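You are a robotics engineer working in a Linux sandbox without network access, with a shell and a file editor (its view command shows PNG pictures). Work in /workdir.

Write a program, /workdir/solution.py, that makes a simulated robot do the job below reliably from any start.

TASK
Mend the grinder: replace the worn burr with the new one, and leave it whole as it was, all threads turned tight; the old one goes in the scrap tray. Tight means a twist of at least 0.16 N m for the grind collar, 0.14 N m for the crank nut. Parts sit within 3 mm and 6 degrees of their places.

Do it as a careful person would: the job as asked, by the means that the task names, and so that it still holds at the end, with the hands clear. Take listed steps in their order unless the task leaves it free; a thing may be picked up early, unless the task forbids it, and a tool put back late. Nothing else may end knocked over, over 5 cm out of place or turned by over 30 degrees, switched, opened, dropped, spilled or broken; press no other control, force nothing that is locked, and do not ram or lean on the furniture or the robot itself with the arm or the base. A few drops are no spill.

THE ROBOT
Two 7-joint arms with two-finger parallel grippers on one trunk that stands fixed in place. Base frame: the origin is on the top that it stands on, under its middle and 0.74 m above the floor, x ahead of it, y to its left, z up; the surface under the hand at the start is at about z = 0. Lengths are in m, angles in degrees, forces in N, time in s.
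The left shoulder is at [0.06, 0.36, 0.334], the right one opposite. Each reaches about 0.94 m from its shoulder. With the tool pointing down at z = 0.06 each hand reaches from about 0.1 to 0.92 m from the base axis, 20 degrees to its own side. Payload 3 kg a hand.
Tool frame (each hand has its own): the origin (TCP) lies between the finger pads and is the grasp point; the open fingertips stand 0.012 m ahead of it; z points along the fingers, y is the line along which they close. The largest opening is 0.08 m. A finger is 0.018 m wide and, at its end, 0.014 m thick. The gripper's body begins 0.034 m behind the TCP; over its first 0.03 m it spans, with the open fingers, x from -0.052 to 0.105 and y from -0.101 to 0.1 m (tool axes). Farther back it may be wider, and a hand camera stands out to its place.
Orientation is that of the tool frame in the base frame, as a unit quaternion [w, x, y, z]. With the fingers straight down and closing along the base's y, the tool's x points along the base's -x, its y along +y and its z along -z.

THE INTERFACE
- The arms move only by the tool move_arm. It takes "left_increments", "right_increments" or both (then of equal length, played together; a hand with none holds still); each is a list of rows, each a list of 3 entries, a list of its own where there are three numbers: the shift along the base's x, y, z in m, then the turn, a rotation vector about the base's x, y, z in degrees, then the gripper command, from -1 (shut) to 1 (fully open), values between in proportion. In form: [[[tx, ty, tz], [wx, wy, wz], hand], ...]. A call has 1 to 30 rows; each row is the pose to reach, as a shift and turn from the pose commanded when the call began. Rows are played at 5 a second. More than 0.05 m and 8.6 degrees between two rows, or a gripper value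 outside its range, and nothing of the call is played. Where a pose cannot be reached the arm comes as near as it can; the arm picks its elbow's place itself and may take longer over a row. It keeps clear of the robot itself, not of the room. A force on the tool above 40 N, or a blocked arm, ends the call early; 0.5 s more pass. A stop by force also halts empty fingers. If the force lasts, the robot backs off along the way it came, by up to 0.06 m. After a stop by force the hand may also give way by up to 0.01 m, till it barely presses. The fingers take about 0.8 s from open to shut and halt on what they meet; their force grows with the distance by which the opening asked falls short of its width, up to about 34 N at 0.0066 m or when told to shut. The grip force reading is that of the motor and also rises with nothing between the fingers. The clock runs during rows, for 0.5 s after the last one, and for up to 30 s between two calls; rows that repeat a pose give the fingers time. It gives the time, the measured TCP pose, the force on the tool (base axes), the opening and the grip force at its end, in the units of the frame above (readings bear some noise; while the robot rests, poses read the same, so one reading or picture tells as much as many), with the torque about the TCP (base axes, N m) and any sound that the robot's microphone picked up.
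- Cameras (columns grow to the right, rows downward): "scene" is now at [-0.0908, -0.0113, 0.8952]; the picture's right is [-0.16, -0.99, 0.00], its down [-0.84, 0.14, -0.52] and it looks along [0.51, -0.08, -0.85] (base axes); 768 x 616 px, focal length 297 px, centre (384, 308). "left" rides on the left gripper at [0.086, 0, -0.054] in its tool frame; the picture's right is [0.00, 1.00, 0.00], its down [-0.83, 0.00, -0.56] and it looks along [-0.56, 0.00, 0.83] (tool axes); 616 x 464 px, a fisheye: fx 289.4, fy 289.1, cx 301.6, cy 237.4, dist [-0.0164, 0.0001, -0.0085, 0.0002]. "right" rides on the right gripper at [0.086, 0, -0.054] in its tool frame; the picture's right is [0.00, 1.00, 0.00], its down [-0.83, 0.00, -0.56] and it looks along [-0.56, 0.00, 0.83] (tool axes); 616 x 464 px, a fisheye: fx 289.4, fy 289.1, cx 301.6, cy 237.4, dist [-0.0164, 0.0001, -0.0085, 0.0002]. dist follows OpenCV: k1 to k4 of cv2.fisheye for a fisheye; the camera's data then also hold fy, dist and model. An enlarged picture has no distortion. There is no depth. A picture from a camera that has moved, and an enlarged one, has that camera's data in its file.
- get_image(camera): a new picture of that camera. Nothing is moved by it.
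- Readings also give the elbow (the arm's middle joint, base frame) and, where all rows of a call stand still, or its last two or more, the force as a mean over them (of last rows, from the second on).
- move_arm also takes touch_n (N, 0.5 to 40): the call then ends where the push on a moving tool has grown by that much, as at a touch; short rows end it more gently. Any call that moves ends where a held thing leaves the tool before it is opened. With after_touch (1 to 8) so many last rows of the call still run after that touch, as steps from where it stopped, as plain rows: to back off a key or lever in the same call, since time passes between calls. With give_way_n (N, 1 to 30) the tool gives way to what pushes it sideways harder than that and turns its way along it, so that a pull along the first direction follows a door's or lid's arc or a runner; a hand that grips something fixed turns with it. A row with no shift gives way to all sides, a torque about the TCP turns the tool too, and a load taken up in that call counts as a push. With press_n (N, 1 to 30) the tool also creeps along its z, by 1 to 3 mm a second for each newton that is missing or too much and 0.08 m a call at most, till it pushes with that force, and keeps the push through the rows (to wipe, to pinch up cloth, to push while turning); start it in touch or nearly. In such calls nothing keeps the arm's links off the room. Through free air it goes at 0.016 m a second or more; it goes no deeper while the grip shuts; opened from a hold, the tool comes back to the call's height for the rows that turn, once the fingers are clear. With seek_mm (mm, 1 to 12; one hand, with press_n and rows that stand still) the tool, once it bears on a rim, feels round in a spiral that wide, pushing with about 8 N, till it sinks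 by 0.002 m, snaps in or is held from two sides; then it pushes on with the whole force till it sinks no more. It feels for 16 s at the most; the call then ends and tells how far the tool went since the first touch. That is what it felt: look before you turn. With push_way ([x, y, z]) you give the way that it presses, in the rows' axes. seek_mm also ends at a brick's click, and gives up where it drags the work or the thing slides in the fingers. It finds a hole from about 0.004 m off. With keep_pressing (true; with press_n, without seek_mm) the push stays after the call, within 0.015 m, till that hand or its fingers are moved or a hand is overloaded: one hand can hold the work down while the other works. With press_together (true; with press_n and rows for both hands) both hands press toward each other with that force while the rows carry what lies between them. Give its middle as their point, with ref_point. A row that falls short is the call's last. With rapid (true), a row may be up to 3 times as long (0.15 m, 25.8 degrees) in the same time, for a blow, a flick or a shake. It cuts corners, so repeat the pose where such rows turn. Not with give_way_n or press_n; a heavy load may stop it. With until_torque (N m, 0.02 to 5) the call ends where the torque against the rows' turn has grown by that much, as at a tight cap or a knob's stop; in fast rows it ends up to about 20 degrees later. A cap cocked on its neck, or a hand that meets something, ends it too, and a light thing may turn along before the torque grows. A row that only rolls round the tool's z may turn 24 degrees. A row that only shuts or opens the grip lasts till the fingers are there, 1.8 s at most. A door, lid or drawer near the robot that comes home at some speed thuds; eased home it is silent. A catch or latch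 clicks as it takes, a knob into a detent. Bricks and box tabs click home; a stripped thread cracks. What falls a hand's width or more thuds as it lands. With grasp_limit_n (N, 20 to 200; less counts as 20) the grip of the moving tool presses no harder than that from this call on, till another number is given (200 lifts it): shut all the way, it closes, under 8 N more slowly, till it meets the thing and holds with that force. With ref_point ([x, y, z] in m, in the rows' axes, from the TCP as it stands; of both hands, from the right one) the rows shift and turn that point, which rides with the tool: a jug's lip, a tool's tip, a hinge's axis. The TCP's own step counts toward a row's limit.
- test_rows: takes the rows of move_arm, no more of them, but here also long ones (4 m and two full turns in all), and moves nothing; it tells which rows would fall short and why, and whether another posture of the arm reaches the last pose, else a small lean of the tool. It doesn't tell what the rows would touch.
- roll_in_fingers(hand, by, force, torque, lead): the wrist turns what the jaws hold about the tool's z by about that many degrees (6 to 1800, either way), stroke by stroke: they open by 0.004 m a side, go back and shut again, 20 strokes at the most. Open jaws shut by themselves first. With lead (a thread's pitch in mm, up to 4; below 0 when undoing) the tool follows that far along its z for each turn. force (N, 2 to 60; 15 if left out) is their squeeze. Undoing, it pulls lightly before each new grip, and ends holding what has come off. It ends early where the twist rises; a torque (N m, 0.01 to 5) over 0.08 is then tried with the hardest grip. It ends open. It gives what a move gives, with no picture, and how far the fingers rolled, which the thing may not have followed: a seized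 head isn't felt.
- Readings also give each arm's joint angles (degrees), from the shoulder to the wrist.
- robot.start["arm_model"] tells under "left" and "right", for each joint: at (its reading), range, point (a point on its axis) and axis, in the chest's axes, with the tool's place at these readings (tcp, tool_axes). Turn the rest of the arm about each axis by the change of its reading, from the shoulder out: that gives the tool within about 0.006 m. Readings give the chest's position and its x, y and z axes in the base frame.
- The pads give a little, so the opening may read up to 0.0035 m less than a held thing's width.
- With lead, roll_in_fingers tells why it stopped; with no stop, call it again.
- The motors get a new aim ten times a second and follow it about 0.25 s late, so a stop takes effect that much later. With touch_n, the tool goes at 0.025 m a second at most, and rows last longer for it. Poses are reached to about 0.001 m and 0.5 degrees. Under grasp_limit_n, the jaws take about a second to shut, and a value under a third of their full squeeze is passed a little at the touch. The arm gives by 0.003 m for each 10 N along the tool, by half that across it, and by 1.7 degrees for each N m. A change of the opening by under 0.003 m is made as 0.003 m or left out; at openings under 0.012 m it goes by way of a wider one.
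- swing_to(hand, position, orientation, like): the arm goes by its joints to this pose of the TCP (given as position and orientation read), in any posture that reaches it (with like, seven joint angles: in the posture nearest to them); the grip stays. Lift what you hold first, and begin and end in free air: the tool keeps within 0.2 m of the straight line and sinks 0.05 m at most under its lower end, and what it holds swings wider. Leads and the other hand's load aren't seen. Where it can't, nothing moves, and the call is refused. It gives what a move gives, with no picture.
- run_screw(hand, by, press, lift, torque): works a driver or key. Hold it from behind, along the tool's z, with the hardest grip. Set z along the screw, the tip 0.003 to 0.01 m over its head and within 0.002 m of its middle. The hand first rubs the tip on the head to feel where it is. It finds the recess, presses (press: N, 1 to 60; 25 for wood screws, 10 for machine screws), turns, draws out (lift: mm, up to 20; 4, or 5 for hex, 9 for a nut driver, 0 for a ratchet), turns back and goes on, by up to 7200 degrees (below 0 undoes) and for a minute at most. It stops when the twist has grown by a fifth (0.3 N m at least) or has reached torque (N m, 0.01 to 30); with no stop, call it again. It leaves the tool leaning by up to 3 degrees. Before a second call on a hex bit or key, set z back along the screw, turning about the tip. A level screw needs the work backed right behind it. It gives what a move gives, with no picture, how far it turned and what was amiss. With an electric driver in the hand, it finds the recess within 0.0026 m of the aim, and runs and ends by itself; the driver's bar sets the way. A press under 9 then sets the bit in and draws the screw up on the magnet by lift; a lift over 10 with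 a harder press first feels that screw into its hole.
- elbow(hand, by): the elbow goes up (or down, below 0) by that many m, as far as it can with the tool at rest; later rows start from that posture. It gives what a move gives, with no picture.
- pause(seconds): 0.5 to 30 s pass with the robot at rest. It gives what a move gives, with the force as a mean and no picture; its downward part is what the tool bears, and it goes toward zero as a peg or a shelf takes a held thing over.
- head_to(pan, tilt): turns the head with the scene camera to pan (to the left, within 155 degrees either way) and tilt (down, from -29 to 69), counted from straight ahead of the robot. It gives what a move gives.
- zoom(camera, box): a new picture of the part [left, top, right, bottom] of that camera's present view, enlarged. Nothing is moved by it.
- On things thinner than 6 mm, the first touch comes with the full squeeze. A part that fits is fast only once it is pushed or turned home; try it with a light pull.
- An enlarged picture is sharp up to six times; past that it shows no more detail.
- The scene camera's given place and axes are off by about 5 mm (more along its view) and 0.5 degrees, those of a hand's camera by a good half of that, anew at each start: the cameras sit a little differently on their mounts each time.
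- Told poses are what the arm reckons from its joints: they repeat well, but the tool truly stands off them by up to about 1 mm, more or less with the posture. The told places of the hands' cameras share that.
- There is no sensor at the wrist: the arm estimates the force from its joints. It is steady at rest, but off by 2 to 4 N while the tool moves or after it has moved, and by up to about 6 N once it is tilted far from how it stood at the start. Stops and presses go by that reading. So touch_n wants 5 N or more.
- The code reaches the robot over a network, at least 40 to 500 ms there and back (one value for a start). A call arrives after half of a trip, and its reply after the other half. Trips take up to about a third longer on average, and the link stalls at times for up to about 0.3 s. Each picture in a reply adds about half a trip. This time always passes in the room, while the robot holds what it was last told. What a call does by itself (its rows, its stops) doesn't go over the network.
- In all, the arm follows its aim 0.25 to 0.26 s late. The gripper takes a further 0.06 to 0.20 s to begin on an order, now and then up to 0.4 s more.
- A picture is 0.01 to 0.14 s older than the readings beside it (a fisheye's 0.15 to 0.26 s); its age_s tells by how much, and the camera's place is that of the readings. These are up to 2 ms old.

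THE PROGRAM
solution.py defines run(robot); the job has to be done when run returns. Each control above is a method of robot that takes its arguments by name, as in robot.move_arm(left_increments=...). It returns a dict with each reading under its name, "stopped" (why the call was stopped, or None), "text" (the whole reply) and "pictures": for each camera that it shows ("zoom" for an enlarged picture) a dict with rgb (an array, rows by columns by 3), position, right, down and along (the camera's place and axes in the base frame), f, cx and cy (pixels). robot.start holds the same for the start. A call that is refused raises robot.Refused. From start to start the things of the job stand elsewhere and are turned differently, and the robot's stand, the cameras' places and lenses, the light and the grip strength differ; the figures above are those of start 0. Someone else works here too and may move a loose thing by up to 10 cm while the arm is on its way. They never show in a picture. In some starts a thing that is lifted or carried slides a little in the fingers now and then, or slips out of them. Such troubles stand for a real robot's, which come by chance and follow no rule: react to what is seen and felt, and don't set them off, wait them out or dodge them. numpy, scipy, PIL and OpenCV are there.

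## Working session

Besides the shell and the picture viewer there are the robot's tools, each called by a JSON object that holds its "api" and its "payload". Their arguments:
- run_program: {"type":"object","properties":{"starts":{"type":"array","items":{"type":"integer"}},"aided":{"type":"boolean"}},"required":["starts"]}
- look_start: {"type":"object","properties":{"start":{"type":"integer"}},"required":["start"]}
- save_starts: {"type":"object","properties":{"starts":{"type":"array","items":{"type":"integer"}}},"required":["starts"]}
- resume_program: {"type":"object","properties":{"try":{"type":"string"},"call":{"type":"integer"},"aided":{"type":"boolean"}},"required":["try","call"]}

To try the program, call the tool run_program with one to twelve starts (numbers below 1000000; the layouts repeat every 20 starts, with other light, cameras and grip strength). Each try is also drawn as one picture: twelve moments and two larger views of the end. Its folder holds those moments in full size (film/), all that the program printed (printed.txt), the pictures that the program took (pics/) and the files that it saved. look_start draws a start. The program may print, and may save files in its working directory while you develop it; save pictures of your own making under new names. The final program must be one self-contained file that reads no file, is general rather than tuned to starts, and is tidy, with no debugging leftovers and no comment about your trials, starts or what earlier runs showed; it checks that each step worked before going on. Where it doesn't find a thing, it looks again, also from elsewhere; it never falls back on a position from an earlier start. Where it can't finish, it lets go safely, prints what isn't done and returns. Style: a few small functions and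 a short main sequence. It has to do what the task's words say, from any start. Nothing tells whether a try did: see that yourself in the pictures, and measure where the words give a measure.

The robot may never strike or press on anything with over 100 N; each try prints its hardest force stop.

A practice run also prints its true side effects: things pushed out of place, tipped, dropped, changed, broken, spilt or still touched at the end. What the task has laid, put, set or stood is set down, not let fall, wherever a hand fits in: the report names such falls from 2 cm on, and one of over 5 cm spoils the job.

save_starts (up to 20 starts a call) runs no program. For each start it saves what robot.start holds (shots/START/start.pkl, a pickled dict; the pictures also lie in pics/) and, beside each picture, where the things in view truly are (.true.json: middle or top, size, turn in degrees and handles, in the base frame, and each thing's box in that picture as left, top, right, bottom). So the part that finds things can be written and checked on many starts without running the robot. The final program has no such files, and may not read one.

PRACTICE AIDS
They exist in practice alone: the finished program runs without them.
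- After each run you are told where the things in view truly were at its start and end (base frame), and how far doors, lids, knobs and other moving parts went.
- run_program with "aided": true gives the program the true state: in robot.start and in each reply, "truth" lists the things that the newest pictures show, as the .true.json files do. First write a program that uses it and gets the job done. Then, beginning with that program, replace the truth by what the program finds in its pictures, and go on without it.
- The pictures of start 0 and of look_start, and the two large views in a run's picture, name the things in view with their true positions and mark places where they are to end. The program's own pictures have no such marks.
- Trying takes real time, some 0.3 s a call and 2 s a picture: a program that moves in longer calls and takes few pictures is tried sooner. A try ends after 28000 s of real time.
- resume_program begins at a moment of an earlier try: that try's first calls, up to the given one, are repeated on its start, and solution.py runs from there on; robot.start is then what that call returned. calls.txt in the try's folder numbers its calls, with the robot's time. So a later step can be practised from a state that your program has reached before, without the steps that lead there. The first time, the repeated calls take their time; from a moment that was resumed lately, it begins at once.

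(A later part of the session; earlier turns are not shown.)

```bash
cd /workdir && cat dev/v3/a_shapes.py dev/v3/b_view.py
```

```text
"""Replace the grinder's worn burr with the right arm, guided by the head and hand cameras."""
from collections import namedtuple
from contextlib import suppress

import cv2
import numpy as np
from scipy.spatial import ConvexHull
from scipy.spatial.transform import Rotation


# ---------------------------------------------------------------- shapes
# A shape is a list of convex pieces, each an array of points. Sizes are written in mm and kept in m.

def disc(radius, z, sides=32, x=0):
    angles = (np.arange(sides) + 0.5) * 2 * np.pi / sides
    corner = radius / np.cos(np.pi / sides)
    return np.c_[x + corner * np.cos(angles), corner * np.sin(angles), np.full(sides, z)] / 1000


def turned(*profile, **kind):
    rings = [disc(radius, z, **kind) for radius, z in profile]
    return [np.vstack(pair) for pair in zip(rings, rings[1:])]


def box(*spans, step=np.inf):
    axes = [np.linspace(a, b, 2 + int((b - a) / step) if b > a else 1) for a, b in spans]
    return np.stack(np.meshgrid(*axes), -1).reshape(-1, 3) / 1000


def face(z, *radii, sides=32):
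    return [disc(radius, z + 0.05 * index * np.sign(z - 1), sides) for index, radius in enumerate(radii)]


class Part(namedtuple('Part', 'name seat hold tilt width period rests handles body top under')):
    """seat: height of its foot in the grinder. hold, tilt, width: its usual grip, the TCP that far over its foot.
    period: the turn after which it looks the same (0 if it is round). rests: the ways (lean, spin) it can lie.
    handles: the points by which it can be held otherwise. body, top, under: its shape and its two faces."""
    __hash__, __eq__ = object.__hash__, object.__eq__


ANY_WAY = [(0, 0), (90, 0), (180, 0)]
NUT = Part('crank nut', 0.181, 0.0155, 0, 0.024, 0, ANY_WAY, [(0, 0, 10)],
           turned((7, 0), (7, 4)) + turned((12, 4), (12, 15.5)), face(15.5, 12, 3.8), face(0, 7, 3.8))
CRANK = Part('crank', 0.168, 0.0165, 45, 0.0235, 360, [(0, 0), (79, 90), (79, -90), (80, 0)],
             [(75, 0, 35), (0, 0, 6.5), (40, 0, 6.5)],
             turned((12, 0), (12, 13), sides=12) + [box((12, 80), (-6, 6), (3, 10))]
             + turned((6, 10), (12, 35), (8, 44), x=75),
             [box((11, 82), (-6, 6), (10, 10)), disc(12, 13, 12), disc(6.8, 13.05, 6), disc(11, 36, x=77)], [])
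COVER = Part('hopper cover', 0.145, 0.0235, 45, 0.057, 0, ANY_WAY, [(0, 0, 12.5)],
             turned((25, 0), (25, 7)) + turned((28.7, 7), (28.7, 18)), face(18, 28.7, 8.7), face(0, 25, 8.7))
HOPPER = Part('hopper', 0.110, 0.031, 45, 0.058, 0, ANY_WAY + [(63, 0)], [(0, 0, 28)],
              turned((19.5, 0), (19.5, 8), (29, 20), (29, 42)), face(42, 29, 26), face(0, 19.5, 17))
COLLAR = Part('grind collar', 0.084, 0.030, 45, 0.058, 0, ANY_WAY, [(0, 0, 17)],
              turned((28.7, 0), (28.7, 34)), face(34, 28.7, 20.5), face(0, 28.7, 25))
RING = Part('grinding ring', 0.076, 0.035, 45, 0.042, 0, ANY_WAY, [(0, 0, 15)],
            turned((21, 0), (21, 30)), face(30, 21, 16.5), face(0, 21, 15))
WORN = Part('worn burr', 0.076, 0.088, 45, 0.016, 60, [(0, 0), (94, 0)], [(0, 0, z) for z in (78, 60, 42, 14)],
            turned((13.5, 0), (10, 28)) + turned((8, 28), (8, 92)) + turned((6, 92), (6, 104), sides=6),
            [disc(7.9, 92)] + face(104, 6, 3.9, sides=6), [])
NEW = WORN._replace(name='new burr')
STACK = [NUT, CRANK, COVER, HOPPER, COLLAR, RING]
POST_TOP = 0.1905

# The hand works a thread in strokes between the yaws low and high, by so many degrees a row.
Thread = namedtuple('Thread', 'pitch turns low high row torque')
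THREADS = {NUT: Thread(0.001, 6, -20, 210, 23, 0.35), COLLAR: Thread(0.002, 3, 25, 140, 8, 0.6)}

# The things that stand round the parts: how each looks from afar, and the room that the hand leaves it.
GRINDER = [box((-55, 55), (-55, 55), (0, 76))] + turned((29, 84), (29, 163))
GRINDER_ROOM = ([box((-57, 57), (-57, 57), (0, 77)), box((-83, 83), (-15, 15), (0, 40)),
                 box((-15, 15), (-83, 83), (0, 40))] + turned((26, 76), (26, 96)) + turned((12, 96), (12, 195)))
TRAY = [box((-75, 75), (-60, 60), (0, 35)), box((-75, 75), (-60, 60), (35, 35))]
TRAY_ROOM = ([box((-80, 80), (-65, 65), (-10, 0))] + [box((x, x + 10), (-65, 65), (0, 37)) for x in (-80, 70)]
             + [box((-80, 80), (y, y + 10), (0, 37)) for y in (-65, 55)])
LEAFLET = [np.vstack([box((-96, 96), (-210, 210), (0, 0)), box((0, 0), (-210, 210), (265, 265))])]
LEAFLET_ROOM = [np.vstack([box((-108, 108), (-222, 222), (0, 0)), box((-12, 12), (-222, 222), (277, 277))])]
WALL = box((-15, 300), (-1500, 1500), (-100, 1500))
SHOULDER = np.array([0.06, -0.36, 0.334])
ROBOT_FEET = turned((80, 0), (80, 30)) + [turned((110, 0), (110, 30))[0] + SHOULDER * [1, y, 0] for y in (1, -1)]

Spot = namedtuple('Spot', 'place turn score', defaults=(Rotation.identity(), 0))


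def turn_of(yaw, lean=0, spin=0):
    return Rotation.from_euler('ZYZ', [yaw, lean, spin], degrees=True)


def placed(shape, spot):
    return [piece @ spot.turn.as_matrix().T + spot.place for piece in shape]


def heading(angle):
    return np.array([np.cos(np.radians(angle)), np.sin(np.radians(angle)), 0])


def bearing(vector):
    return np.degrees(np.arctan2(vector[1], vector[0]))


def facing(spot):
    return bearing(spot.turn.apply([1, 0, 0]))


def wrap(angle, period=360):
    return (angle + period / 2) % period - period / 2


def apart(a, b):
    return np.linalg.norm(a[:2] - b[:2])


def upright(spot):
    return spot.turn.apply([0, 0, 1])[2] > 0.95


def bounds(shape, spot):
    points = np.vstack(placed(shape, spot))
    return points.min(0), points.max(0)


def middle_of(part, spot):
    return sum(bounds(part.body, spot)) / 2


def solids(pieces):
    return (np.array([piece.min(0) for piece in pieces]), np.array([piece.max(0) for piece in pieces]),
            [ConvexHull(piece).equations for piece in pieces])


def clearance(points, obstacles, least=0.03):
    """How far the points keep from the obstacles; distances over the given one are not told apart."""
    lows, highs, planes = obstacles
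    for index in np.flatnonzero(((lows - least < points.max(0)) & (highs + least > points.min(0))).all(1)):
        near = points[((points > lows[index] - least) & (points < highs[index] + least)).all(1)]
        least = (near @ planes[index][:, :3].T + planes[index][:, 3]).max(1).min(initial=least)
    return least


# ---------------------------------------------------------------- seeing

def project(picture, points):
    x, y, z = ((points - picture['position']) @ picture[axis] for axis in ('right', 'down', 'along'))
    scale = 1 / np.maximum(z, 1e-6)
    if picture.get('model') == 'fisheye':
        radius = np.hypot(x, y) + 1e-9
        angle = np.arctan2(radius, z)
        scale = angle * np.polyval(np.r_[picture['dist'][::-1], 1], angle ** 2) / radius
    return np.stack([picture['cx'] + picture['f'] * scale * x,
                     picture['cy'] + picture.get('fy', picture['f']) * scale * y], -1)


def blurred(image, sigma):
    return cv2.GaussianBlur(image.astype(np.float32), (0, 0), sigma)


def edges(image):
    """Each edge as a thin ridge of height one, its direction coded without regard to which side is brighter."""
    smooth = blurred(image, 1)
    x, y = (np.atleast_3d(cv2.Sobel(smooth, -1, *way)) for way in ((1, 0), (0, 1)))
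    xx, yy, xy = (x * x).sum(2), (y * y).sum(2), (x * y).sum(2)
    power = xx + yy
    grain = 1 + 12 * np.median(power[smooth.any(2)]) if image.ndim == 3 else 1
    return np.dstack([xx - yy, 2 * xy]) / (cv2.dilate(power, np.ones((5, 5))) + np.float32(grain))[..., None]


def borders(mask):
    """The border of a region, each piece of it pointing inward."""
    return np.dstack(np.gradient(blurred(mask > 0, 1.5)))


class View:
    """A picture laid onto a level square: columns run along the base's x, rows along its y."""

    def __init__(self, picture, centre, half, step):
        self.eye, self.corner, self.step = picture['position'], centre - [half, half, 0], step
        span = np.arange(0, 2 * half, step)
        self.points = self.corner + np.dstack([*np.meshgrid(span, span), np.zeros((len(span),) * 2)])
        smooth = blurred(picture['rgb'], 0.4 * step * picture['f'] / np.linalg.norm(centre - self.eye))
        self.rgb = cv2.remap(smooth, project(picture, self.points).astype(np.float32), None, cv2.INTER_LINEAR)
        self.logs = np.log(blurred(self.rgb, 1) + 5)
        self.green = self.logs[..., 1:2] - self.logs[..., ::2]
        self.code, self.field = edges, edges(self.rgb)

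    def only(self, mask):
        """Match shapes against this region from now on, not against the picture's edges."""
        self.code, self.field = borders, borders(mask)
        return self

    def table(self):
        """Where the picture has the table's green, judged against its own colour cast."""
        seen = self.green[self.rgb.any(2)]
        usual = np.median(seen[seen.sum(1) >= np.median(seen.sum(1))], 0)
        return (self.green > usual - [0.1, 0.13]).all(2) & self.rgb.any(2)

    def reddest(self):
        red = (self.green[..., 0] < -0.45) & (self.green[..., 1] < 0.25)
        column, row = cv2.minMaxLoc(blurred(red, 0.04 / self.step))[3]
        return self.points[row, column]

    def pixels(self, points):
        rays = points - self.eye
        return (self.eye + rays * (self.corner[2] - self.eye[2]) / rays[:, 2:] - self.corner)[:, :2] / self.step

    def sketch(self, pieces):
        outlines = [self.pixels(p) for p in sorted(pieces, key=lambda p: -np.linalg.norm(p.mean(0) - self.eye))]
        corner = np.floor(np.vstack(outlines).min(0)) - 5
        size = (np.vstack(outlines).max(0) - corner + 6).astype(int)
        canvas = np.zeros(size[::-1] * 3, np.uint8)
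        for index, outline in enumerate(outlines):
            hull = cv2.convexHull(np.int32(16 * (3 * (outline - corner) + 1)))
            cv2.fillConvexPoly(canvas, hull, 80 + index * 67 % 170, shift=4)
        return cv2.resize(canvas, tuple(size), interpolation=cv2.INTER_AREA), corner

    def fit(self, shape, spot, reach):
        """Slide the drawn shape to where the picture bears it out best."""
        pieces = placed(shape, spot)
        canvas, corner = self.sketch(pieces)
        pattern, slack = self.code(canvas), int(reach / self.step) + 1
        size = canvas.shape[1] + 2 * slack, canvas.shape[0] + 2 * slack
        window = cv2.warpAffine(self.field, np.c_[np.eye(2), slack - corner], size)
        scores = cv2.matchTemplate(window, pattern, cv2.TM_CCORR) / (pattern ** 2).sum()
        _, score, _, peak = cv2.minMaxLoc(cv2.resize(scores, None, fx=3, fy=3, interpolation=cv2.INTER_CUBIC))
        nearness = (self.eye[2] - np.vstack(pieces)[:, 2].mean()) / (self.eye[2] - self.corner[2])
        shift = ((np.array(peak) - 1) / 3 - slack) * self.step * nearness
        return Spot(spot.place + [*shift, 0], spot.turn, score)

    def best(self, shape, spots, reach, turns=(0,)):
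        ranked = sorted((self.fit(shape, spot, reach) for spot in spots), key=lambda spot: -spot.score)
        closer = [Spot(spot.place, turn_of(turn) * spot.turn) for spot in ranked[:3] for turn in turns]
        return max((self.fit(shape, spot, reach / 4) for spot in closer), key=lambda spot: spot.score)

    def strays(self, known, wall):
        """Middles of the small things on the table that the known pieces do not account for."""
        hidden = np.uint8(self.points[..., 0] > wall)
        for piece in known:
            cv2.fillConvexPoly(hidden, cv2.convexHull(np.int32(self.pixels(piece))), 1)
        detail = abs(self.logs - blurred(self.logs, 3)).max(2)
        marked = cv2.morphologyEx(np.uint8(~self.table() | (detail > 0.1)), cv2.MORPH_CLOSE, np.ones((5, 5)))
        marked = cv2.morphologyEx(marked & ~cv2.dilate(hidden, np.ones((9, 9))), cv2.MORPH_OPEN, np.ones((4, 4)))
        _, _, sizes, middles = cv2.connectedComponentsWithStats(marked)
        return [self.corner + [*middle * self.step, 0] for size, middle in zip(sizes[1:], middles[1:])
                if size[2:4].max() * self.step < 0.17]
```

```bash
cd /workdir && cat dev/v3/c_arm.py
```

```text
# ---------------------------------------------------------------- the arm
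# A pose is (x, y, z, yaw, tilt): the hand leans by tilt toward the heading yaw, and its fingers close level.

class Setback(Exception):
    """A move or a check has failed; the step can be tried again."""


HAND = np.vstack([box((-13, 13), (-101, 101), (-34, -34), step=12), box((-25, 25), (-101, 101), (-100, -55), step=17),
                  box((-52, -31), (-18, 18), (-88, -47), step=13), box((71, 107), (-22, 22), (-84, -57), step=15),
                  box((89, 89), (-22, 22), (-45, -45), step=12), box((-50, 50), (-50, 50), (-170, -100), step=18),
                  box((-65, 65), (-65, 65), (-290, -190), step=34)])
FINGER = box((-9, 9), (0, 18), (-34, 12), step=12)
LINK = box((-45, 45), (-45, 45), (-45, 45), step=45)
YAWS = range(0, 360, 10)
ALIKE = [0.03, 0.03, 0.03, 16, 16]  # poses that differ by less are in reach or out of it together
HOME = np.array([0.33, -0.5, 0.45, 0, 0])
PLAIN_POSTURE = [-25, -35, 0, 140, 0, 75, -25]


def tool_turn(pose):
    return turn_of(pose[3], 180 + pose[4])


def wrist_of(pose):
    along = tool_turn(pose).apply([0, 0, 1])
    inward = np.cross(along, np.cross(SHOULDER - pose[:3], along))
    return pose[:3] - 0.21 * along + 0.088 * inward / np.linalg.norm(inward)


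def hand_points(pose, gap):
    finger = FINGER + [0, gap / 2, 0]
    return tool_turn(pose).apply(np.vstack([HAND, finger, finger * [1, -1, 1]])) + pose[:3]


def forearm_points(pose):
    wrist = wrist_of(pose)
    toward_elbow = heading(bearing(SHOULDER - wrist)) + [0, 0, 0.5]
    return np.vstack([LINK + wrist + way * toward_elbow for way in (0, 0.09, 0.18)])


def depth(tilt):
    """How far the hand reaches below the TCP."""
    return -hand_points(np.array([0, 0, 0, 0, tilt]), 0)[:, 2].min()


def at_height(pose, z):
    return np.r_[pose[:2], z, pose[3:]]


def raised(pose, by):
    return at_height(pose, pose[2] + by)


def line(*corners, step=0.04, turn=8):
    poses = []
    for start, end in zip(corners, corners[1:]):
        count = max(1, np.linalg.norm((end - start)[:3]) / step, np.linalg.norm((end - start)[3:]) / turn)
        poses += list(np.linspace(start, end, int(np.ceil(count)) + 1)[1:])
    return poses


def within_roll(pose):
    """The same pose, its yaw counted the way round that the wrist can roll."""
    middle = bearing(pose[:3] - SHOULDER) + 45
    return np.r_[pose[:3], middle + wrap(pose[3] - middle), pose[4]]


def strain(pose):
    """How ill a pose suits the right arm: stretched, folded, near the robot or rolled far."""
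    wrist = wrist_of(pose)
    stretch, roll = np.linalg.norm(wrist - SHOULDER), pose[3] - bearing(pose[:3] - SHOULDER)
    excess = (stretch - 0.62, 10 * (stretch - 0.7), 0.3 - stretch, 0.2 - np.hypot(*wrist[:2]),
              0.3 - apart(wrist, SHOULDER * [1, -1, 1]), (abs(roll - 45) - 135) / 300)
    return 5 * np.maximum(excess, 0).sum() + 0.0007 * abs(roll - 20)


class Arm:
    def __init__(self, robot, side):
        self.robot, self.side, self.pose, self.gap = robot, side, HOME, 0.08
        self.read(robot.start)
        self.adopt()

    def read(self, reply):
        self.position, self.force, self.torque, quaternion, self.opening, self.joints = (
            np.array(reply[f'{self.side}_{key}'])
            for key in ('position', 'force', 'torque', 'orientation', 'finger_gap', 'joint angles'))
        self.turn, self.text = Rotation.from_quat(np.roll(quaternion, -1)), reply['text']

    def adopt(self):
        """Count further moves from the measured pose."""
        axes = self.turn.as_matrix()
        yaw = self.pose[3] + wrap(bearing([axes[1, 1], -axes[0, 1]]) - self.pose[3])
        self.pose, self.aim = np.r_[self.position, yaw, bearing([-axes[2, 2], axes[2, 0]])], self.turn

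    def rows(self, poses, gaps):
        return {self.side + '_increments': [
            [(pose[:3] - self.pose[:3]).tolist(), (tool_turn(pose) * self.aim.inv()).as_rotvec(degrees=True).tolist(),
             float(gap / 0.04 - 1)] for pose, gap in zip(poses, gaps)]}

    def reaches(self, corners):
        poses = line(self.pose, *corners, step=1, turn=60)
        return self.robot.test_rows(**self.rows(poses, [self.gap] * len(poses)))['text'].startswith('every row')

    def play(self, poses, gaps=None, **options):
        """Go through the poses; True if a stop that the options ask for has ended them early."""
        gaps = gaps or [self.gap] * len(poses)
        for first in range(0, len(poses), 30):
            some, grips = poses[first:first + 30], gaps[first:first + 30]
            reply = self.robot.move_arm(**self.rows(some, grips), **options)
            self.read(reply)
            self.pose, self.aim, self.gap = some[-1].copy(), tool_turn(some[-1]), grips[-1]
            stopped = reply['stopped'] or ''
            if 'changed by' in stopped:
                self.pose[2] = self.position[2]
                return True
            if stopped or np.linalg.norm(self.position - self.pose[:3]) > 0.015:
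                self.pose = min(some, key=lambda pose: (tool_turn(pose) * self.turn.inv()).magnitude())
                self.adopt()
                if options and stopped and not any(word in stopped for word in ('left the tool', 'blocked', 'limit')):
                    return True
                raise Setback(stopped or 'the arm fell short')
        return False

    def move(self, pose, gap=None, step=0.04):
        for _ in range(3):
            poses = line(self.pose, pose, step=step)
            self.play(poses, None if gap is None else [gap] * len(poses))
            if np.linalg.norm(self.position - pose[:3]) < 0.004 and (self.turn * self.aim.inv()).magnitude() < 0.05:
                return
            self.rest()
        raise Setback('the arm fell short')

    def rest(self, seconds=0.5):
        self.read(self.robot.pause(seconds=seconds))
        self.adopt()

    def settle(self):
        """Come to rest and take out what is left of the error."""
        pose = self.pose
        self.rest()
        self.play([pose] * 2)

    def feel(self, z, force=6, step=0.04):
        """Go straight down to this height; True if something is touched on the way."""
        return self.play(line(self.pose, at_height(self.pose, z), step=step), touch_n=force)

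    def swing(self, posture):
        """Change to another posture of the joints, ending at the same pose."""
        self.read(self.robot.swing_to(hand=self.side, position=self.position.tolist(), like=posture,
                                      orientation=np.roll(self.turn.as_quat(), 1).tolist()))
        self.adopt()

    def fingers(self, gap):
        self.play([self.pose] * 2, [gap] * 2)


# ---------------------------------------------------------------- the hand camera

SEEN = 0.25


def camera_axes(picture):
    return np.array([picture['right'], picture['down'], picture['along']]).T


def match(picture, shape, spots, reach, step, turns=(0,)):
    """The best fit of the shape near one of the spots."""
    corners = np.vstack([bounds(shape, spot) for spot in spots])
    middle, size = (corners.min(0) + corners.max(0)) / 2, np.ptp(corners, axis=0)
    view = View(picture, middle, size[:2].max() / 2 + size[2] / 3 + reach + 0.01, step)
    return view.best(shape, spots, reach, turns)


def spun(spot, turns):
    return [Spot(spot.place, turn_of(turn) * spot.turn) for turn in turns]


class Eyes:
    def __init__(self, robot, arm):
        self.robot, self.arm = robot, arm
        self.mount = np.array([0, -0.0411, -0.093])  # from the TCP to the camera, in the camera's axes

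    def placed(self, picture):
        return dict(picture, position=picture['tcp'] + camera_axes(picture) @ self.mount)

    def picture(self, centre, half):
        """A picture of the level square round this point, enlarged if the square is small."""
        reply = self.robot.get_image(camera='right')
        picture = self.placed(dict(reply['pictures']['right'], tcp=self.arm.position))
        pixels = project(picture, centre + half * box((-1000, 1000), (-1000, 1000), (0, 0)))
        size = max(np.ptp(pixels, axis=0).max(), 104)
        if size > 400:
            return picture
        corner = np.clip((pixels.min(0) + pixels.max(0) - size) / 2, 0, np.array(picture['rgb'].shape[1::-1]) - size)
        reply = self.robot.zoom(camera='right', box=[int(value) for value in (*corner, *(corner + size))])
        return self.placed(dict(reply['pictures']['zoom'], tcp=self.arm.position))

    def calibrate(self, pictures, nut):
        """Correct the camera's mount until all these pictures agree on the nut's place, and return that place."""
        for reach, step in (0.015, 0.0003), (0.004, 0.0002):
            terms, misses = [], []
            for picture in map(self.placed, pictures):
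                seen = match(picture, NUT.top, [Spot(nut)], reach, step)
                if seen.score > SEEN:
                    ray = bounds(NUT.top, seen)[1][2] * np.eye(3)[2] + seen.place * [1, 1, 0] - picture['position']
                    across = np.eye(3) - np.outer(ray, ray) / (ray @ ray)
                    terms.append(across @ np.c_[camera_axes(picture), -np.eye(3)[:, :2]])
                    misses.append(across @ (nut - seen.place))
            if len(terms) < len(pictures) - 1:
                raise Setback('the crank nut is not where the grinder seemed to be')
            change = np.linalg.lstsq(np.vstack(terms), np.hstack(misses), rcond=None)[0]
            self.mount, nut = self.mount + change[:3], nut + [*change[3:], 0]
        if abs(np.vstack(terms) @ change - np.hstack(misses)).max() > 0.002:
            raise Setback('the pictures of the crank nut do not agree')
        return nut

    def find(self, part, spot, reach, swing=15):
        """Measure where a part lies that is known to be within reach and swing of this spot."""
        shape = part.top if upright(spot) else part.body + part.top + part.under
        low, high = bounds(shape, spot)
        picture = self.picture((low + high) / 2, (high - low)[:2].max() * (0.5 + swing / 180) + reach + 0.005)
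        step = max(0.00015, (high - low).max() / (130 if upright(spot) and part is not CRANK else 300))
        if upright(spot) and not part.period:
            return match(picture, shape, [spot], reach, step)
        return match(picture, shape, spun(spot, range(-swing, swing + 1, 3)), reach, step, np.arange(-2, 2.1, 0.5))

    def recognise(self, part, rests, point):
        """The likeliest way for the part to lie, if it is what covers this point of the table."""
        picture, found = self.picture(point, 0.1), []
        for lean, spin in rests:
            spots = []
            for yaw in YAWS if lean % 180 or part is CRANK else [0]:
                turn = turn_of(yaw, lean, spin)
                low, high = bounds(part.body, Spot(np.zeros(3), turn))
                middle = point + (picture['position'] - point) * (high - low)[2] / 2 / picture['position'][2]
                spots.append(Spot(middle - (low + high) / 2, turn))
            turns = range(-6, 7, 2) if len(spots) > 1 else [0]
            found.append(match(picture, part.body + part.top + part.under, spots, 0.04, 0.0006, turns))
        return max(found, key=lambda spot: spot.score)
```

```bash
cd /workdir && cat dev/v3/d_job.py
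```

```text
# ---------------------------------------------------------------- the job

def read_scene(picture):
    """The wall's x and the spots of grinder, tray and leaflet in a picture of the head camera."""
    view = View(picture, np.array([0.8, 0.15, 0]), 0.25, 0.004)
    green = np.median(view.green[..., 0], 0)
    wall = view.points[0, 2 + (green[:-4] - green[4:]).argmax(), 0]
    view = View(picture, np.array([wall - 0.57, -0.1, 0]), 0.55, 0.003)
    tray = view.best(TRAY, spun(Spot(view.reddest()), range(0, 180, 10)), 0.05, range(-4, 5, 2))
    view.only(~view.table())

    def anywhere(shape, nearest, yaws):
        places = [p for p in box((nearest, 650), (-450, 350), (0, 0), step=130) if apart(p, tray.place) > 0.08]
        return view.best(shape, [spot for p in places for spot in spun(Spot(p), yaws)], 0.08, range(-6, 7, 2))
    return wall, anywhere(GRINDER, 250, range(0, 90, 15)), tray, anywhere(LEAFLET, 400, range(-48, 49, 6))


def open_gap(part):
    return min(0.08, part.width + 0.02)


def evident(part, spot):
    return spot.score > (SEEN if part.period else 1.6 * SEEN)


def grips(part, spot):
    """(cost, pose) of each way to grip a loose part: its usual grip is free, one that rights it costs under 1."""
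    if upright(spot):
        for yaw in [facing(spot) + 180] if part is CRANK else YAWS:
            yield 0, np.r_[spot.place + [0, 0, part.hold], yaw, part.tilt]
    up, body = spot.turn.apply([0, 0, 1]), solids(placed(part.body, spot))
    for rank, handle in enumerate(np.array(part.handles) / 1000):
        for tilt in -35, -20, 0, 20, 40, 55:
            lowest = depth(tilt) + 0.001
            for yaw in bearing(up) + np.arange(0, 360, 15):
                pose = np.r_[spot.place + spot.turn.apply(handle), yaw, tilt]
                pose[:3] -= tool_turn(pose).apply([0, 0, 0.004])
                pose[2] = max(pose[2], lowest)
                needed = abs(wrap(tilt - bearing([up[2], up @ heading(yaw)]) - 10)) - 90 * (up[2] < -0.5)
                skew = abs(up @ heading(yaw + 90))
                rights = not upright(spot) and skew < 0.1 and needed < 47 + 250 * handle[2]
                if clearance(hand_points(pose, open_gap(part)), body) > 0.002:
                    yield (0.5 if rights else 2 + min(skew, 1.2 - skew)) + rank / 10 + abs(tilt - 10) / 300, pose


class Job:
    def __init__(self, robot):
        self.robot, self.arm = robot, Arm(robot, 'right')
        self.eyes = Eyes(robot, self.arm)
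        self.wall = self.axis = self.tray = self.crank_yaw = None
        self.fixtures = []      # pieces of what never moves
        self.spots = {}         # where each part is, unless it is held or lost
        self.held = self.grip = self.width = None   # the part in the hand, its spot in the tool's frame, the opening
        self.lost_at = None     # where a search begins
        self.upset = False      # whether the part of this step may have toppled

    # ------------------------------------------------------------ getting about

    def seat(self, part):
        return Spot(self.axis + [0, 0, part.seat], turn_of(self.crank_yaw))

    def over_post(self, place):
        return apart(place, self.axis) < 0.01

    def mounted(self, part):
        return part in self.spots and self.over_post(self.spots[part].place)

    def carried(self, pose):
        return Spot(pose[:3] + tool_turn(pose).apply(self.grip.place), tool_turn(pose) * self.grip.turn)

    def pieces(self, but=None):
        parts = [piece for part, spot in self.spots.items() if part is not but for piece in placed(part.body, spot)]
        return self.fixtures + placed(TRAY_ROOM, self.tray) + parts

    def obstacles(self, but=None):
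        reserved = placed(WORN.body, self.tray) if self.held not in (None, WORN) else []
        return solids([*self.pieces(but), *reserved, WALL + [self.wall, 0, 0]])

    def clear(self, poses, gap, obstacles, margin):
        for pose in poses:
            load = placed(self.held.body, self.carried(pose)) if self.held else []
            if clearance(np.vstack([hand_points(pose, gap), forearm_points(pose), *load]), obstacles) < margin:
                return False
        return True

    def route(self, goal):
        """Up, across at the lowest free height, and down; the hand turns on the way, first, last or mid-table."""
        start, obstacles, middle = self.arm.pose, self.obstacles(), [0.38, -0.05, 0]
        for margin in 0.012, 0.002:
            for via in ([], [np.r_[start[:3], goal[3:]]], [np.r_[goal[:3], start[3:]]],
                        [np.r_[middle, start[3:]], np.r_[middle, goal[3:]]]):
                levels = ([at_height(pose, max(start[2], goal[2]) + by) for pose in (start, *via, goal)]
                          for by in np.arange(0, 0.35, 0.02))
                for corners in levels:
                    if self.clear(line(*corners, step=0.015)[::-1], self.arm.gap, obstacles, margin):
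                        if self.arm.reaches([*corners, goal, raised(goal, 0.1)]):
                            return [*corners, goal]
                        break
        return []

    def travel(self, goal, gap=None):
        route = self.route(goal)
        if not route:
            raise Setback('there is no free way')
        for pose in route:
            if abs(pose - self.arm.pose).max() > 0.002:
                self.arm.move(pose, gap)
        self.arm.settle()

    def unwind(self):
        """Give the arm its plain posture back if work near its base has wound it up."""
        if abs(self.arm.joints[2]) > 90 and self.route(HOME):
            self.travel(HOME)
            with suppress(self.robot.Refused):
                self.arm.swing(PLAIN_POSTURE)

    def choose(self, options, gap, margin, but=None):
        """The pose of the cheapest option (cost, pose, later poses) that the hand has the room and the reach for."""
        self.unwind()
        obstacles, ranked, failed = self.obstacles(but), [], []
        for cost, *poses in options:
            poses = [within_roll(pose) for pose in poses]
            cost += sum(map(strain, poses))
            ranked += [(cost, margin, poses), (cost + 0.7, margin / 4, poses)]
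        for _, room, poses in sorted(ranked, key=lambda option: option[0]):
            hopeless = len(failed) > 25 or any((abs(poses[0] - pose) < ALIKE).all() for pose in failed)
            descents = (raised(pose, by) for by in np.arange(0, 0.26, 0.02) for pose in poses)
            if not hopeless and self.clear(descents, gap, obstacles, room):
                if self.route(poses[0]):
                    return poses[0]
                failed.append(poses[0])
        raise Setback('the hand cannot get there')

    # ------------------------------------------------------------ finding things

    def survey(self):
        """Find the wall, grinder, tray and leaflet with the head camera, then the grinder's axis with the hand's."""
        left = Arm(self.robot, 'left')
        left.rest()
        left.move(HOME * [1, -1, 1, 1, 1])
        for pan, shift in (0, 0), (-15, 0.1), (15, -0.1):
            self.arm.move(at_height(self.arm.pose, HOME[2]))
            self.arm.move(HOME + [shift, 0, 0, 0, 0])
            self.robot.head_to(pan=pan, tilt=60)
            self.wall, grinder, self.tray, leaflet = read_scene(self.robot.get_image(camera='scene')['pictures']['scene'])
            if grinder.score > 0.6 and self.tray.score > 0.35 and leaflet.score > 0.25:
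                break
        else:
            raise Setback('the grinder, the tray or the leaflet is not to be seen')
        self.fixtures = ROBOT_FEET + placed(LEAFLET_ROOM, leaflet)
        nut, pictures = grinder.place + [0, 0, NUT.seat], []
        for view in (0.24, -20, 0), (0.25, 20, 45), (0.25, 90, 45), (0.26, 90, 0), (0.24, 150, 45), (0.24, 200, 0):
            self.travel(np.r_[nut[:2], view])
            pictures.append(self.eyes.picture(nut + [0, 0, NUT.hold], 0.05))
            if len(pictures) == 1:
                nut = match(pictures[0], NUT.top, [Spot(nut)], 0.035, 0.0004).place
        self.axis = self.eyes.calibrate(pictures, nut) * [1, 1, 0]
        shift = self.axis - grinder.place
        self.wall, self.tray = self.wall + shift[0], Spot(self.tray.place + shift, self.tray.turn)
        self.fixtures = (ROBOT_FEET + placed(LEAFLET_ROOM, Spot(leaflet.place + shift, leaflet.turn))
                         + placed(GRINDER_ROOM, Spot(self.axis, grinder.turn)))
        self.crank_yaw = 0
        self.crank_yaw = facing(self.inspect(CRANK, 180))
        self.spots, self.lost_at = {part: self.seat(part) for part in STACK + [WORN]}, self.axis

    def inspect(self, part, swing):
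        """Look at a part in the grinder, from another side if need be."""
        for yaw in 90, 40, 140:
            self.travel(np.r_[self.axis[:2], 0.245, yaw, 45])
            spot = self.eyes.find(part, self.seat(part), 0.003, swing)
            if spot.score > SEEN:
                return spot
        raise Setback(f'the {part.name} is not to be seen in the grinder')

    def guesses(self, part):
        """Where the part was left, then the likeliest thing on the table from one vantage point after another."""
        if part in self.spots:
            self.lost_at = self.spots[part].place
            yield self.spots[part]
            self.upset = True
        vantages = sorted(box((200, 500), (-600, 300), (0, 0), step=310), key=lambda place: apart(place, self.lost_at))
        for vantage in [self.lost_at] + vantages:
            self.spots.pop(part, None)
            options = [(4 * apart(place, vantage), np.r_[place[:2], 0.37, yaw, 20])
                       for place in box((150, 600), (-600, 350), (0, 0), step=51) for yaw in YAWS[::4]]
            self.travel(self.choose(options, 0.08, 0.02), 0.08)
            below = self.arm.position * [1, 1, 0] - 0.06 * heading(self.arm.pose[3])
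            view = View(self.eyes.picture(below, 0.3), below, 0.3, 0.0015)
            hand = placed([FINGER + [0, y, 0] for y in (-0.058, 0.04)], Spot(self.arm.position, self.arm.turn))
            points = view.strays(self.pieces() + hand, self.wall - 0.01) + [self.tray.place] * self.upset
            found = [self.eyes.recognise(part, part.rests if self.upset else part.rests[:1], point)
                     for point in sorted(points, key=lambda point: apart(point, below))[:6] if apart(point, below) < 0.4]
            for spot in sorted(found, key=lambda spot: -spot.score):
                known = (apart(middle_of(part, spot), middle_of(*other)) < 0.02 for other in self.spots.items())
                if evident(part, spot) and not any(known):
                    yield spot
                    break

    def viewpoint(self, part, spot):
        """Right over an upright part; a little back from a toppled one, so that the fingers do not hide it."""
        place = spot.place if upright(spot) else middle_of(part, spot)
        top = max(bounds(part.body, spot)[1][2], np.vstack(part.body)[:, 2].max())
        options = []
        for yaw in YAWS:
            askew = abs(wrap(yaw - facing(spot) - 180)) if part is CRANK and upright(spot) else 0
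            for back, by, tilt in (0, 0.045, 45), (0, 0.045, 25), (0.04, 0.08, 45), (0.04, 0.15, 20), (0.15, 0.25, 20):
                if back or upright(spot):
                    pose = np.r_[(place + back * heading(yaw))[:2], top + by, yaw, tilt]
                    options.append((3 * by + (45 - tilt + askew) / 200, pose))
        return self.choose(options, open_gap(part), 0.012)

    def locate(self, part):
        """Look at a loose part from close by until it is seen to be where it was thought to be."""
        for spot in self.guesses(part):
            for _ in range(4):
                self.spots[part], middle = spot, middle_of(part, spot)
                self.travel(self.viewpoint(part, spot), open_gap(part))
                if self.upset:
                    spot = self.eyes.recognise(part, part.rests, middle * [1, 1, 0])
                spot = self.eyes.find(part, spot, 0.02, 30 if part.period == 60 else 15)
                if not evident(part, spot):
                    break
                if np.linalg.norm(middle_of(part, spot) - middle) < 0.006:
                    self.spots[part] = spot
                    return
        self.spots.pop(part, None)
        raise Setback(f'the {part.name} is not to be found')

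    def locate_tray(self):
        for _ in range(4):
            options = [(0, np.r_[self.tray.place[:2], 0.22, yaw, 45]) for yaw in YAWS]
            self.travel(self.choose(options, self.arm.gap, 0.012))
            view = View(self.eyes.picture(self.tray.place, 0.25), self.tray.place, 0.25, 0.0015)
            spots = spun(self.tray, range(-40, 41, 5)) + spun(Spot(view.reddest()), range(0, 180, 10))
            before, self.tray = self.tray, view.best(TRAY, spots, 0.05, range(-3, 4))
            if self.tray.score > SEEN and apart(before.place, self.tray.place) < 0.02:
                return
        raise Setback('the tray is not to be found')

    # ------------------------------------------------------------ taking and putting

    def grasp(self, part):
        """Grip the part; True if in its usual grip, False if in one by which it can only be righted or moved."""
        arm, spot = self.arm, self.spots[part]
        if self.mounted(part):
            pose = np.r_[spot.place + [0, 0, part.hold], facing(spot) + 180 if part is CRANK else 90, part.tilt]
            pose = within_roll(pose)
            self.travel(at_height(pose, max(0.225, pose[2] + 0.04)), open_gap(part))
        else:
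            pose = self.choose(grips(part, spot), open_gap(part), 0.012, but=part)
            self.travel(raised(pose, 0.05), open_gap(part))
        usual = upright(spot) and np.allclose([*(pose[:3] - spot.place), pose[4]], [0, 0, part.hold, part.tilt])
        if arm.feel(pose[2], 10) and arm.position[2] > pose[2] + 0.003:
            raise Setback(f'the hand met something over the {part.name}')
        arm.fingers(0)
        if arm.opening < 0.004 or usual and abs(arm.opening - part.width) > 0.003:
            raise Setback(f'the {part.name} is not between the fingers')
        inverse = tool_turn(pose).inv()
        self.held, self.width = part, arm.opening
        self.grip = Spot(inverse.apply(self.spots.pop(part).place - arm.pose[:3]), inverse * spot.turn)
        return usual

    def holding(self):
        return abs(self.arm.opening - self.width) < 0.003

    def lift(self):
        """Raise the held part off the table, or free of the grinder."""
        arm, part = self.arm, self.held
        if not self.over_post(arm.pose):
            return arm.move(raised(arm.pose, 0.05))
        if part in THREADS:
            self.unscrew(part, THREADS[part])
        arm.play(line(arm.pose, raised(arm.pose, 0.012), step=0.004), [0] * 3)
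        arm.move(at_height(arm.pose, max(arm.pose[2], POST_TOP + 0.018 + part.hold)), step=0.03)

    def take(self, part):
        """Get the part into its usual grip from wherever it is, putting it down in between if that takes more."""
        for _ in range(7):
            if not self.mounted(part):
                self.locate(part)
            usual = self.grasp(part)
            self.lift()
            if usual:
                return
            self.park()
            self.upset = True
        raise Setback(f'the {part.name} cannot be stood up')

    def landing(self):
        """The TCP's height and tilt for setting the held part down: as near upright as it will rest."""
        options = []
        for tilt in range(-56, 77):
            spot = self.carried(np.array([0, 0, 0, 0, tilt]))
            foot, hand = -bounds(self.held.body, spot)[0][2], depth(tilt)
            lean = np.degrees(np.arccos(np.clip(spot.turn.apply([0, 0, 1])[2], -1, 1)))
            cost = abs(wrap(lean, 90)) + lean / 6 + abs(tilt - self.arm.pose[4]) / 50
            options.append((cost + 3000 * max(0, hand - foot - 0.005), max(foot, hand), tilt))
        return min(options)[1:]

    def set_down(self, pose):
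        arm = self.arm
        self.travel(raised(pose, 0.05))
        arm.move(raised(pose, 0.02))
        for _ in range(2):
            if arm.position[2] > pose[2] + 0.002:
                arm.feel(pose[2] - 0.012, step=0.002)
        self.let_go(self.carried(pose))

    def let_go(self, spot):
        arm, part = self.arm, self.held
        if not self.holding():
            raise Setback(f'the {part.name} has slipped')
        arm.fingers(open_gap(part))
        self.held, self.spots[part] = None, spot
        arm.move(at_height(arm.pose, max(arm.pose[2] + 0.05, 0.225 if self.over_post(arm.pose) else 0)), step=0.03)

    def park(self):
        """Set the held part down on a free patch near the grinder, if possible with room for its next grip."""
        part, obstacles, options = self.held, self.obstacles(), []
        z, tilt = self.landing()
        onward = sorted(grips(part, self.carried(np.array([0, 0, z, 0, tilt]))),
                        key=lambda grip: grip[0] + abs(wrap(grip[1][3], 180)) / 1000)[:2]
        for place in box((120, 620), (-600, 300), (0, 0), step=25):
            room = clearance(place[None], obstacles, 0.11) - part.width / 2
            cost = apart(place, self.axis) - min(room, 0.06)
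            for yaw in bearing(place - SHOULDER) + np.arange(-80, 161, 20) if room > 0.035 else []:
                pose = np.r_[place[:2], z, yaw, tilt]
                options.append((cost + 3, pose))
                for extra, grip in onward:
                    options.append((cost + extra, pose, np.r_[place + turn_of(yaw).apply(grip[:3]), yaw + grip[3], grip[4]]))
        self.set_down(self.choose(options, open_gap(part), 0.025))

    # ------------------------------------------------------------ threads and fits

    def regrip(self, part, z, yaw):
        """Let go of a threaded part, swing the hand back and grip it again."""
        pose = np.r_[self.axis[:2], z, yaw, part.tilt]
        poses = [self.arm.pose, *line(self.arm.pose, pose, turn=THREADS[part].row), pose, pose]
        self.arm.play(poses, [part.width + 0.012] * (len(poses) - 1) + [part.width - 0.008])

    def unscrew(self, part, thread):
        """Undo the part stroke by stroke, until it follows a light pull."""
        arm, z, stroke = self.arm, self.arm.position[2], []
        for _ in range(int((thread.turns + 2) * 360 / (thread.high - thread.low))):
            arm.play(stroke + [at_height(stroke[-1] if stroke else arm.pose, z + 0.003)] * 2)
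            if arm.position[2] > z + 0.002:
                return
            self.regrip(part, z, thread.low)
            z += thread.pitch * (thread.high - thread.low) / 360
            stroke = line(arm.pose, np.r_[self.axis[:2], z, thread.high, part.tilt], turn=thread.row)
        raise Setback(f'the {part.name} does not come off')

    def twist(self, part):
        """Turn a little further and measure the torque that the part bears, from the change as the fingers open."""
        arm = self.arm
        arm.play([arm.pose - [0, 0, 0, 6, 0]] * 4)
        loaded = arm.torque[2]
        arm.play([arm.pose] * 4, [part.width + 0.012] * 4)
        return loaded - arm.torque[2]

    def tighten(self, part, thread):
        """Screw the part down stroke by stroke, until it has had its turns and bears more than the torque asked."""
        arm, z, left = self.arm, self.arm.position[2] - 0.001, thread.turns * 360
        for _ in range(40):
            start = arm.pose[3]
            end = np.r_[self.axis[:2], z - thread.pitch * (start - thread.low) / 360, thread.low, part.tilt]
            row = thread.row if left > 400 else min(thread.row, 10)
            stopped = arm.play(line(arm.pose, end, turn=row), until_torque=thread.torque)
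            left -= start - arm.pose[3]
            z = max(z - thread.pitch * (start - arm.pose[3]) / 360, part.seat + part.hold)
            if (stopped or left < 0) and self.twist(part) > 0.2 and left < 300:
                return arm.fingers(part.width - 0.008)
            if left < -720:
                break
            self.regrip(part, z, thread.high)
        raise Setback(f'the {part.name} does not get tight')

    def insert(self, part):
        """Lower the part over the post by touch, feeling round for the way in where it bears on a rim."""
        arm = self.arm
        home = part.seat + part.hold + (0.006 if part in THREADS else 0.001 if part is HOPPER else 0)
        for attempt in range(4):
            if attempt == 1:
                arm.play([raised(arm.pose, -0.003)] * 2)
                arm.play([at_height(arm.pose, arm.position[2] + 0.001)])
            elif attempt:
                arm.play([arm.pose] * 4, press_n=8, seek_mm=4, push_way=[0, 0, -1])
                arm.adopt()
            arm.feel(home - 0.004)
            if arm.position[2] < home + 0.002:
                return
        raise Setback(f'the {part.name} does not go in')

    def snap_in(self):
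        arm = self.arm
        while arm.force[2] < 34 and arm.pose[2] > HOPPER.seat + HOPPER.hold - 0.014:
            arm.play([raised(arm.pose, -0.0015)] * 2)
            if 'snap' in arm.text:
                return arm.play([at_height(arm.pose, arm.position[2])])
        raise Setback('the hopper does not snap in')

    def align(self, part):
        """Turn a seated part until it faces the way that the crank did at the start."""
        for _ in range(5):
            self.spots[part] = Spot(self.seat(part).place, self.inspect(part, 30).turn)
            error = wrap(self.crank_yaw - facing(self.spots[part]), part.period)
            if abs(error) < 2.5:
                return
            self.grasp(part)
            self.arm.move(self.arm.pose + [0, 0, 0, error, 0])
            self.let_go(self.seat(part))
        raise Setback(f'the {part.name} does not face the right way')

    # ------------------------------------------------------------ the steps

    def remove(self, part):
        if not self.mounted(part):
            return self.locate(part)
        self.take(part)
        self.park()

    def scrap(self, part):
        for _ in range(3):
            if not self.mounted(part):
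                self.locate(part)
                x, y, _ = self.tray.turn.inv().apply(middle_of(part, self.spots[part]) - self.tray.place)
                if abs(x) < 0.06 and abs(y) < 0.045:
                    return
            self.take(part)
            self.locate_tray()
            options = [(0, np.r_[self.tray.place[:2], part.hold + 0.004, yaw, part.tilt]) for yaw in YAWS]
            self.set_down(self.choose(options, open_gap(part), 0.012))
        raise Setback(f'the {part.name} is not in the tray')

    def mount(self, part):
        self.take(part)
        yaw = THREADS[part].high if part in THREADS else 90
        pose = np.r_[self.axis[:2], POST_TOP + 0.018 + part.hold, yaw, part.tilt]
        if part.period:
            pose[3] += wrap(self.crank_yaw - facing(self.carried(pose)), part.period)
        self.unwind()
        self.travel(pose)
        self.insert(part)
        if part in THREADS:
            self.tighten(part, THREADS[part])
        if part is HOPPER:
            self.snap_in()
        self.let_go(self.seat(part))
        if part.period:
            self.align(part)

    def free_hand(self):
        """After a setback: put down what the hand still holds, or note that it has lost it."""
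        arm, part = self.arm, self.held
        arm.rest(2)
        if part and self.holding():
            self.lift()
            return self.park()
        if part:
            self.held, self.lost_at = None, arm.position * [1, 1, 0]
            if self.over_post(arm.pose):
                self.spots[part] = self.seat(part)
        if part or arm.gap < 0.02:
            arm.fingers(min(0.08, max(arm.opening, self.width if part else 0) + 0.02))

    def withdraw(self):
        self.arm.move(at_height(self.arm.pose, max(self.arm.pose[2], 0.35)))

    def abandon(self):
        """The last resort: lower what is held until it rests, and open the hand."""
        with suppress(Setback, self.robot.Refused):
            if self.held:
                self.arm.feel(0.012)
            self.arm.fingers(0.08)
            self.withdraw()

    def manages(self, step, *parts):
        """Do a step, beginning it anew after each setback; False if it keeps failing."""
        for attempt in range(7):
            self.upset = attempt > 0
            try:
                if attempt or self.held:
                    self.free_hand()
                step(*parts)
                return True
            except (Setback, self.robot.Refused) as setback:
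                print('Setback:', setback)
        return False


def run(robot):
    job = Job(robot)
    steps = [('find the grinder', job.survey), ('find the new burr', job.locate, NEW),
             *((f'take off the {part.name}', job.remove, part) for part in STACK),
             ('put the worn burr in the tray', job.scrap, WORN),
             *((f'fit the {part.name}', job.mount, part) for part in [NEW] + STACK[::-1]),
             ('check the crank', job.align, CRANK)]
    while steps and job.manages(*steps[0][1:]):
        del steps[0]
    if not job.manages(job.withdraw):
        job.abandon()
    print('Not done: ' + ', '.join(step[0] for step in steps) if steps else 'The grinder is mended.')
```

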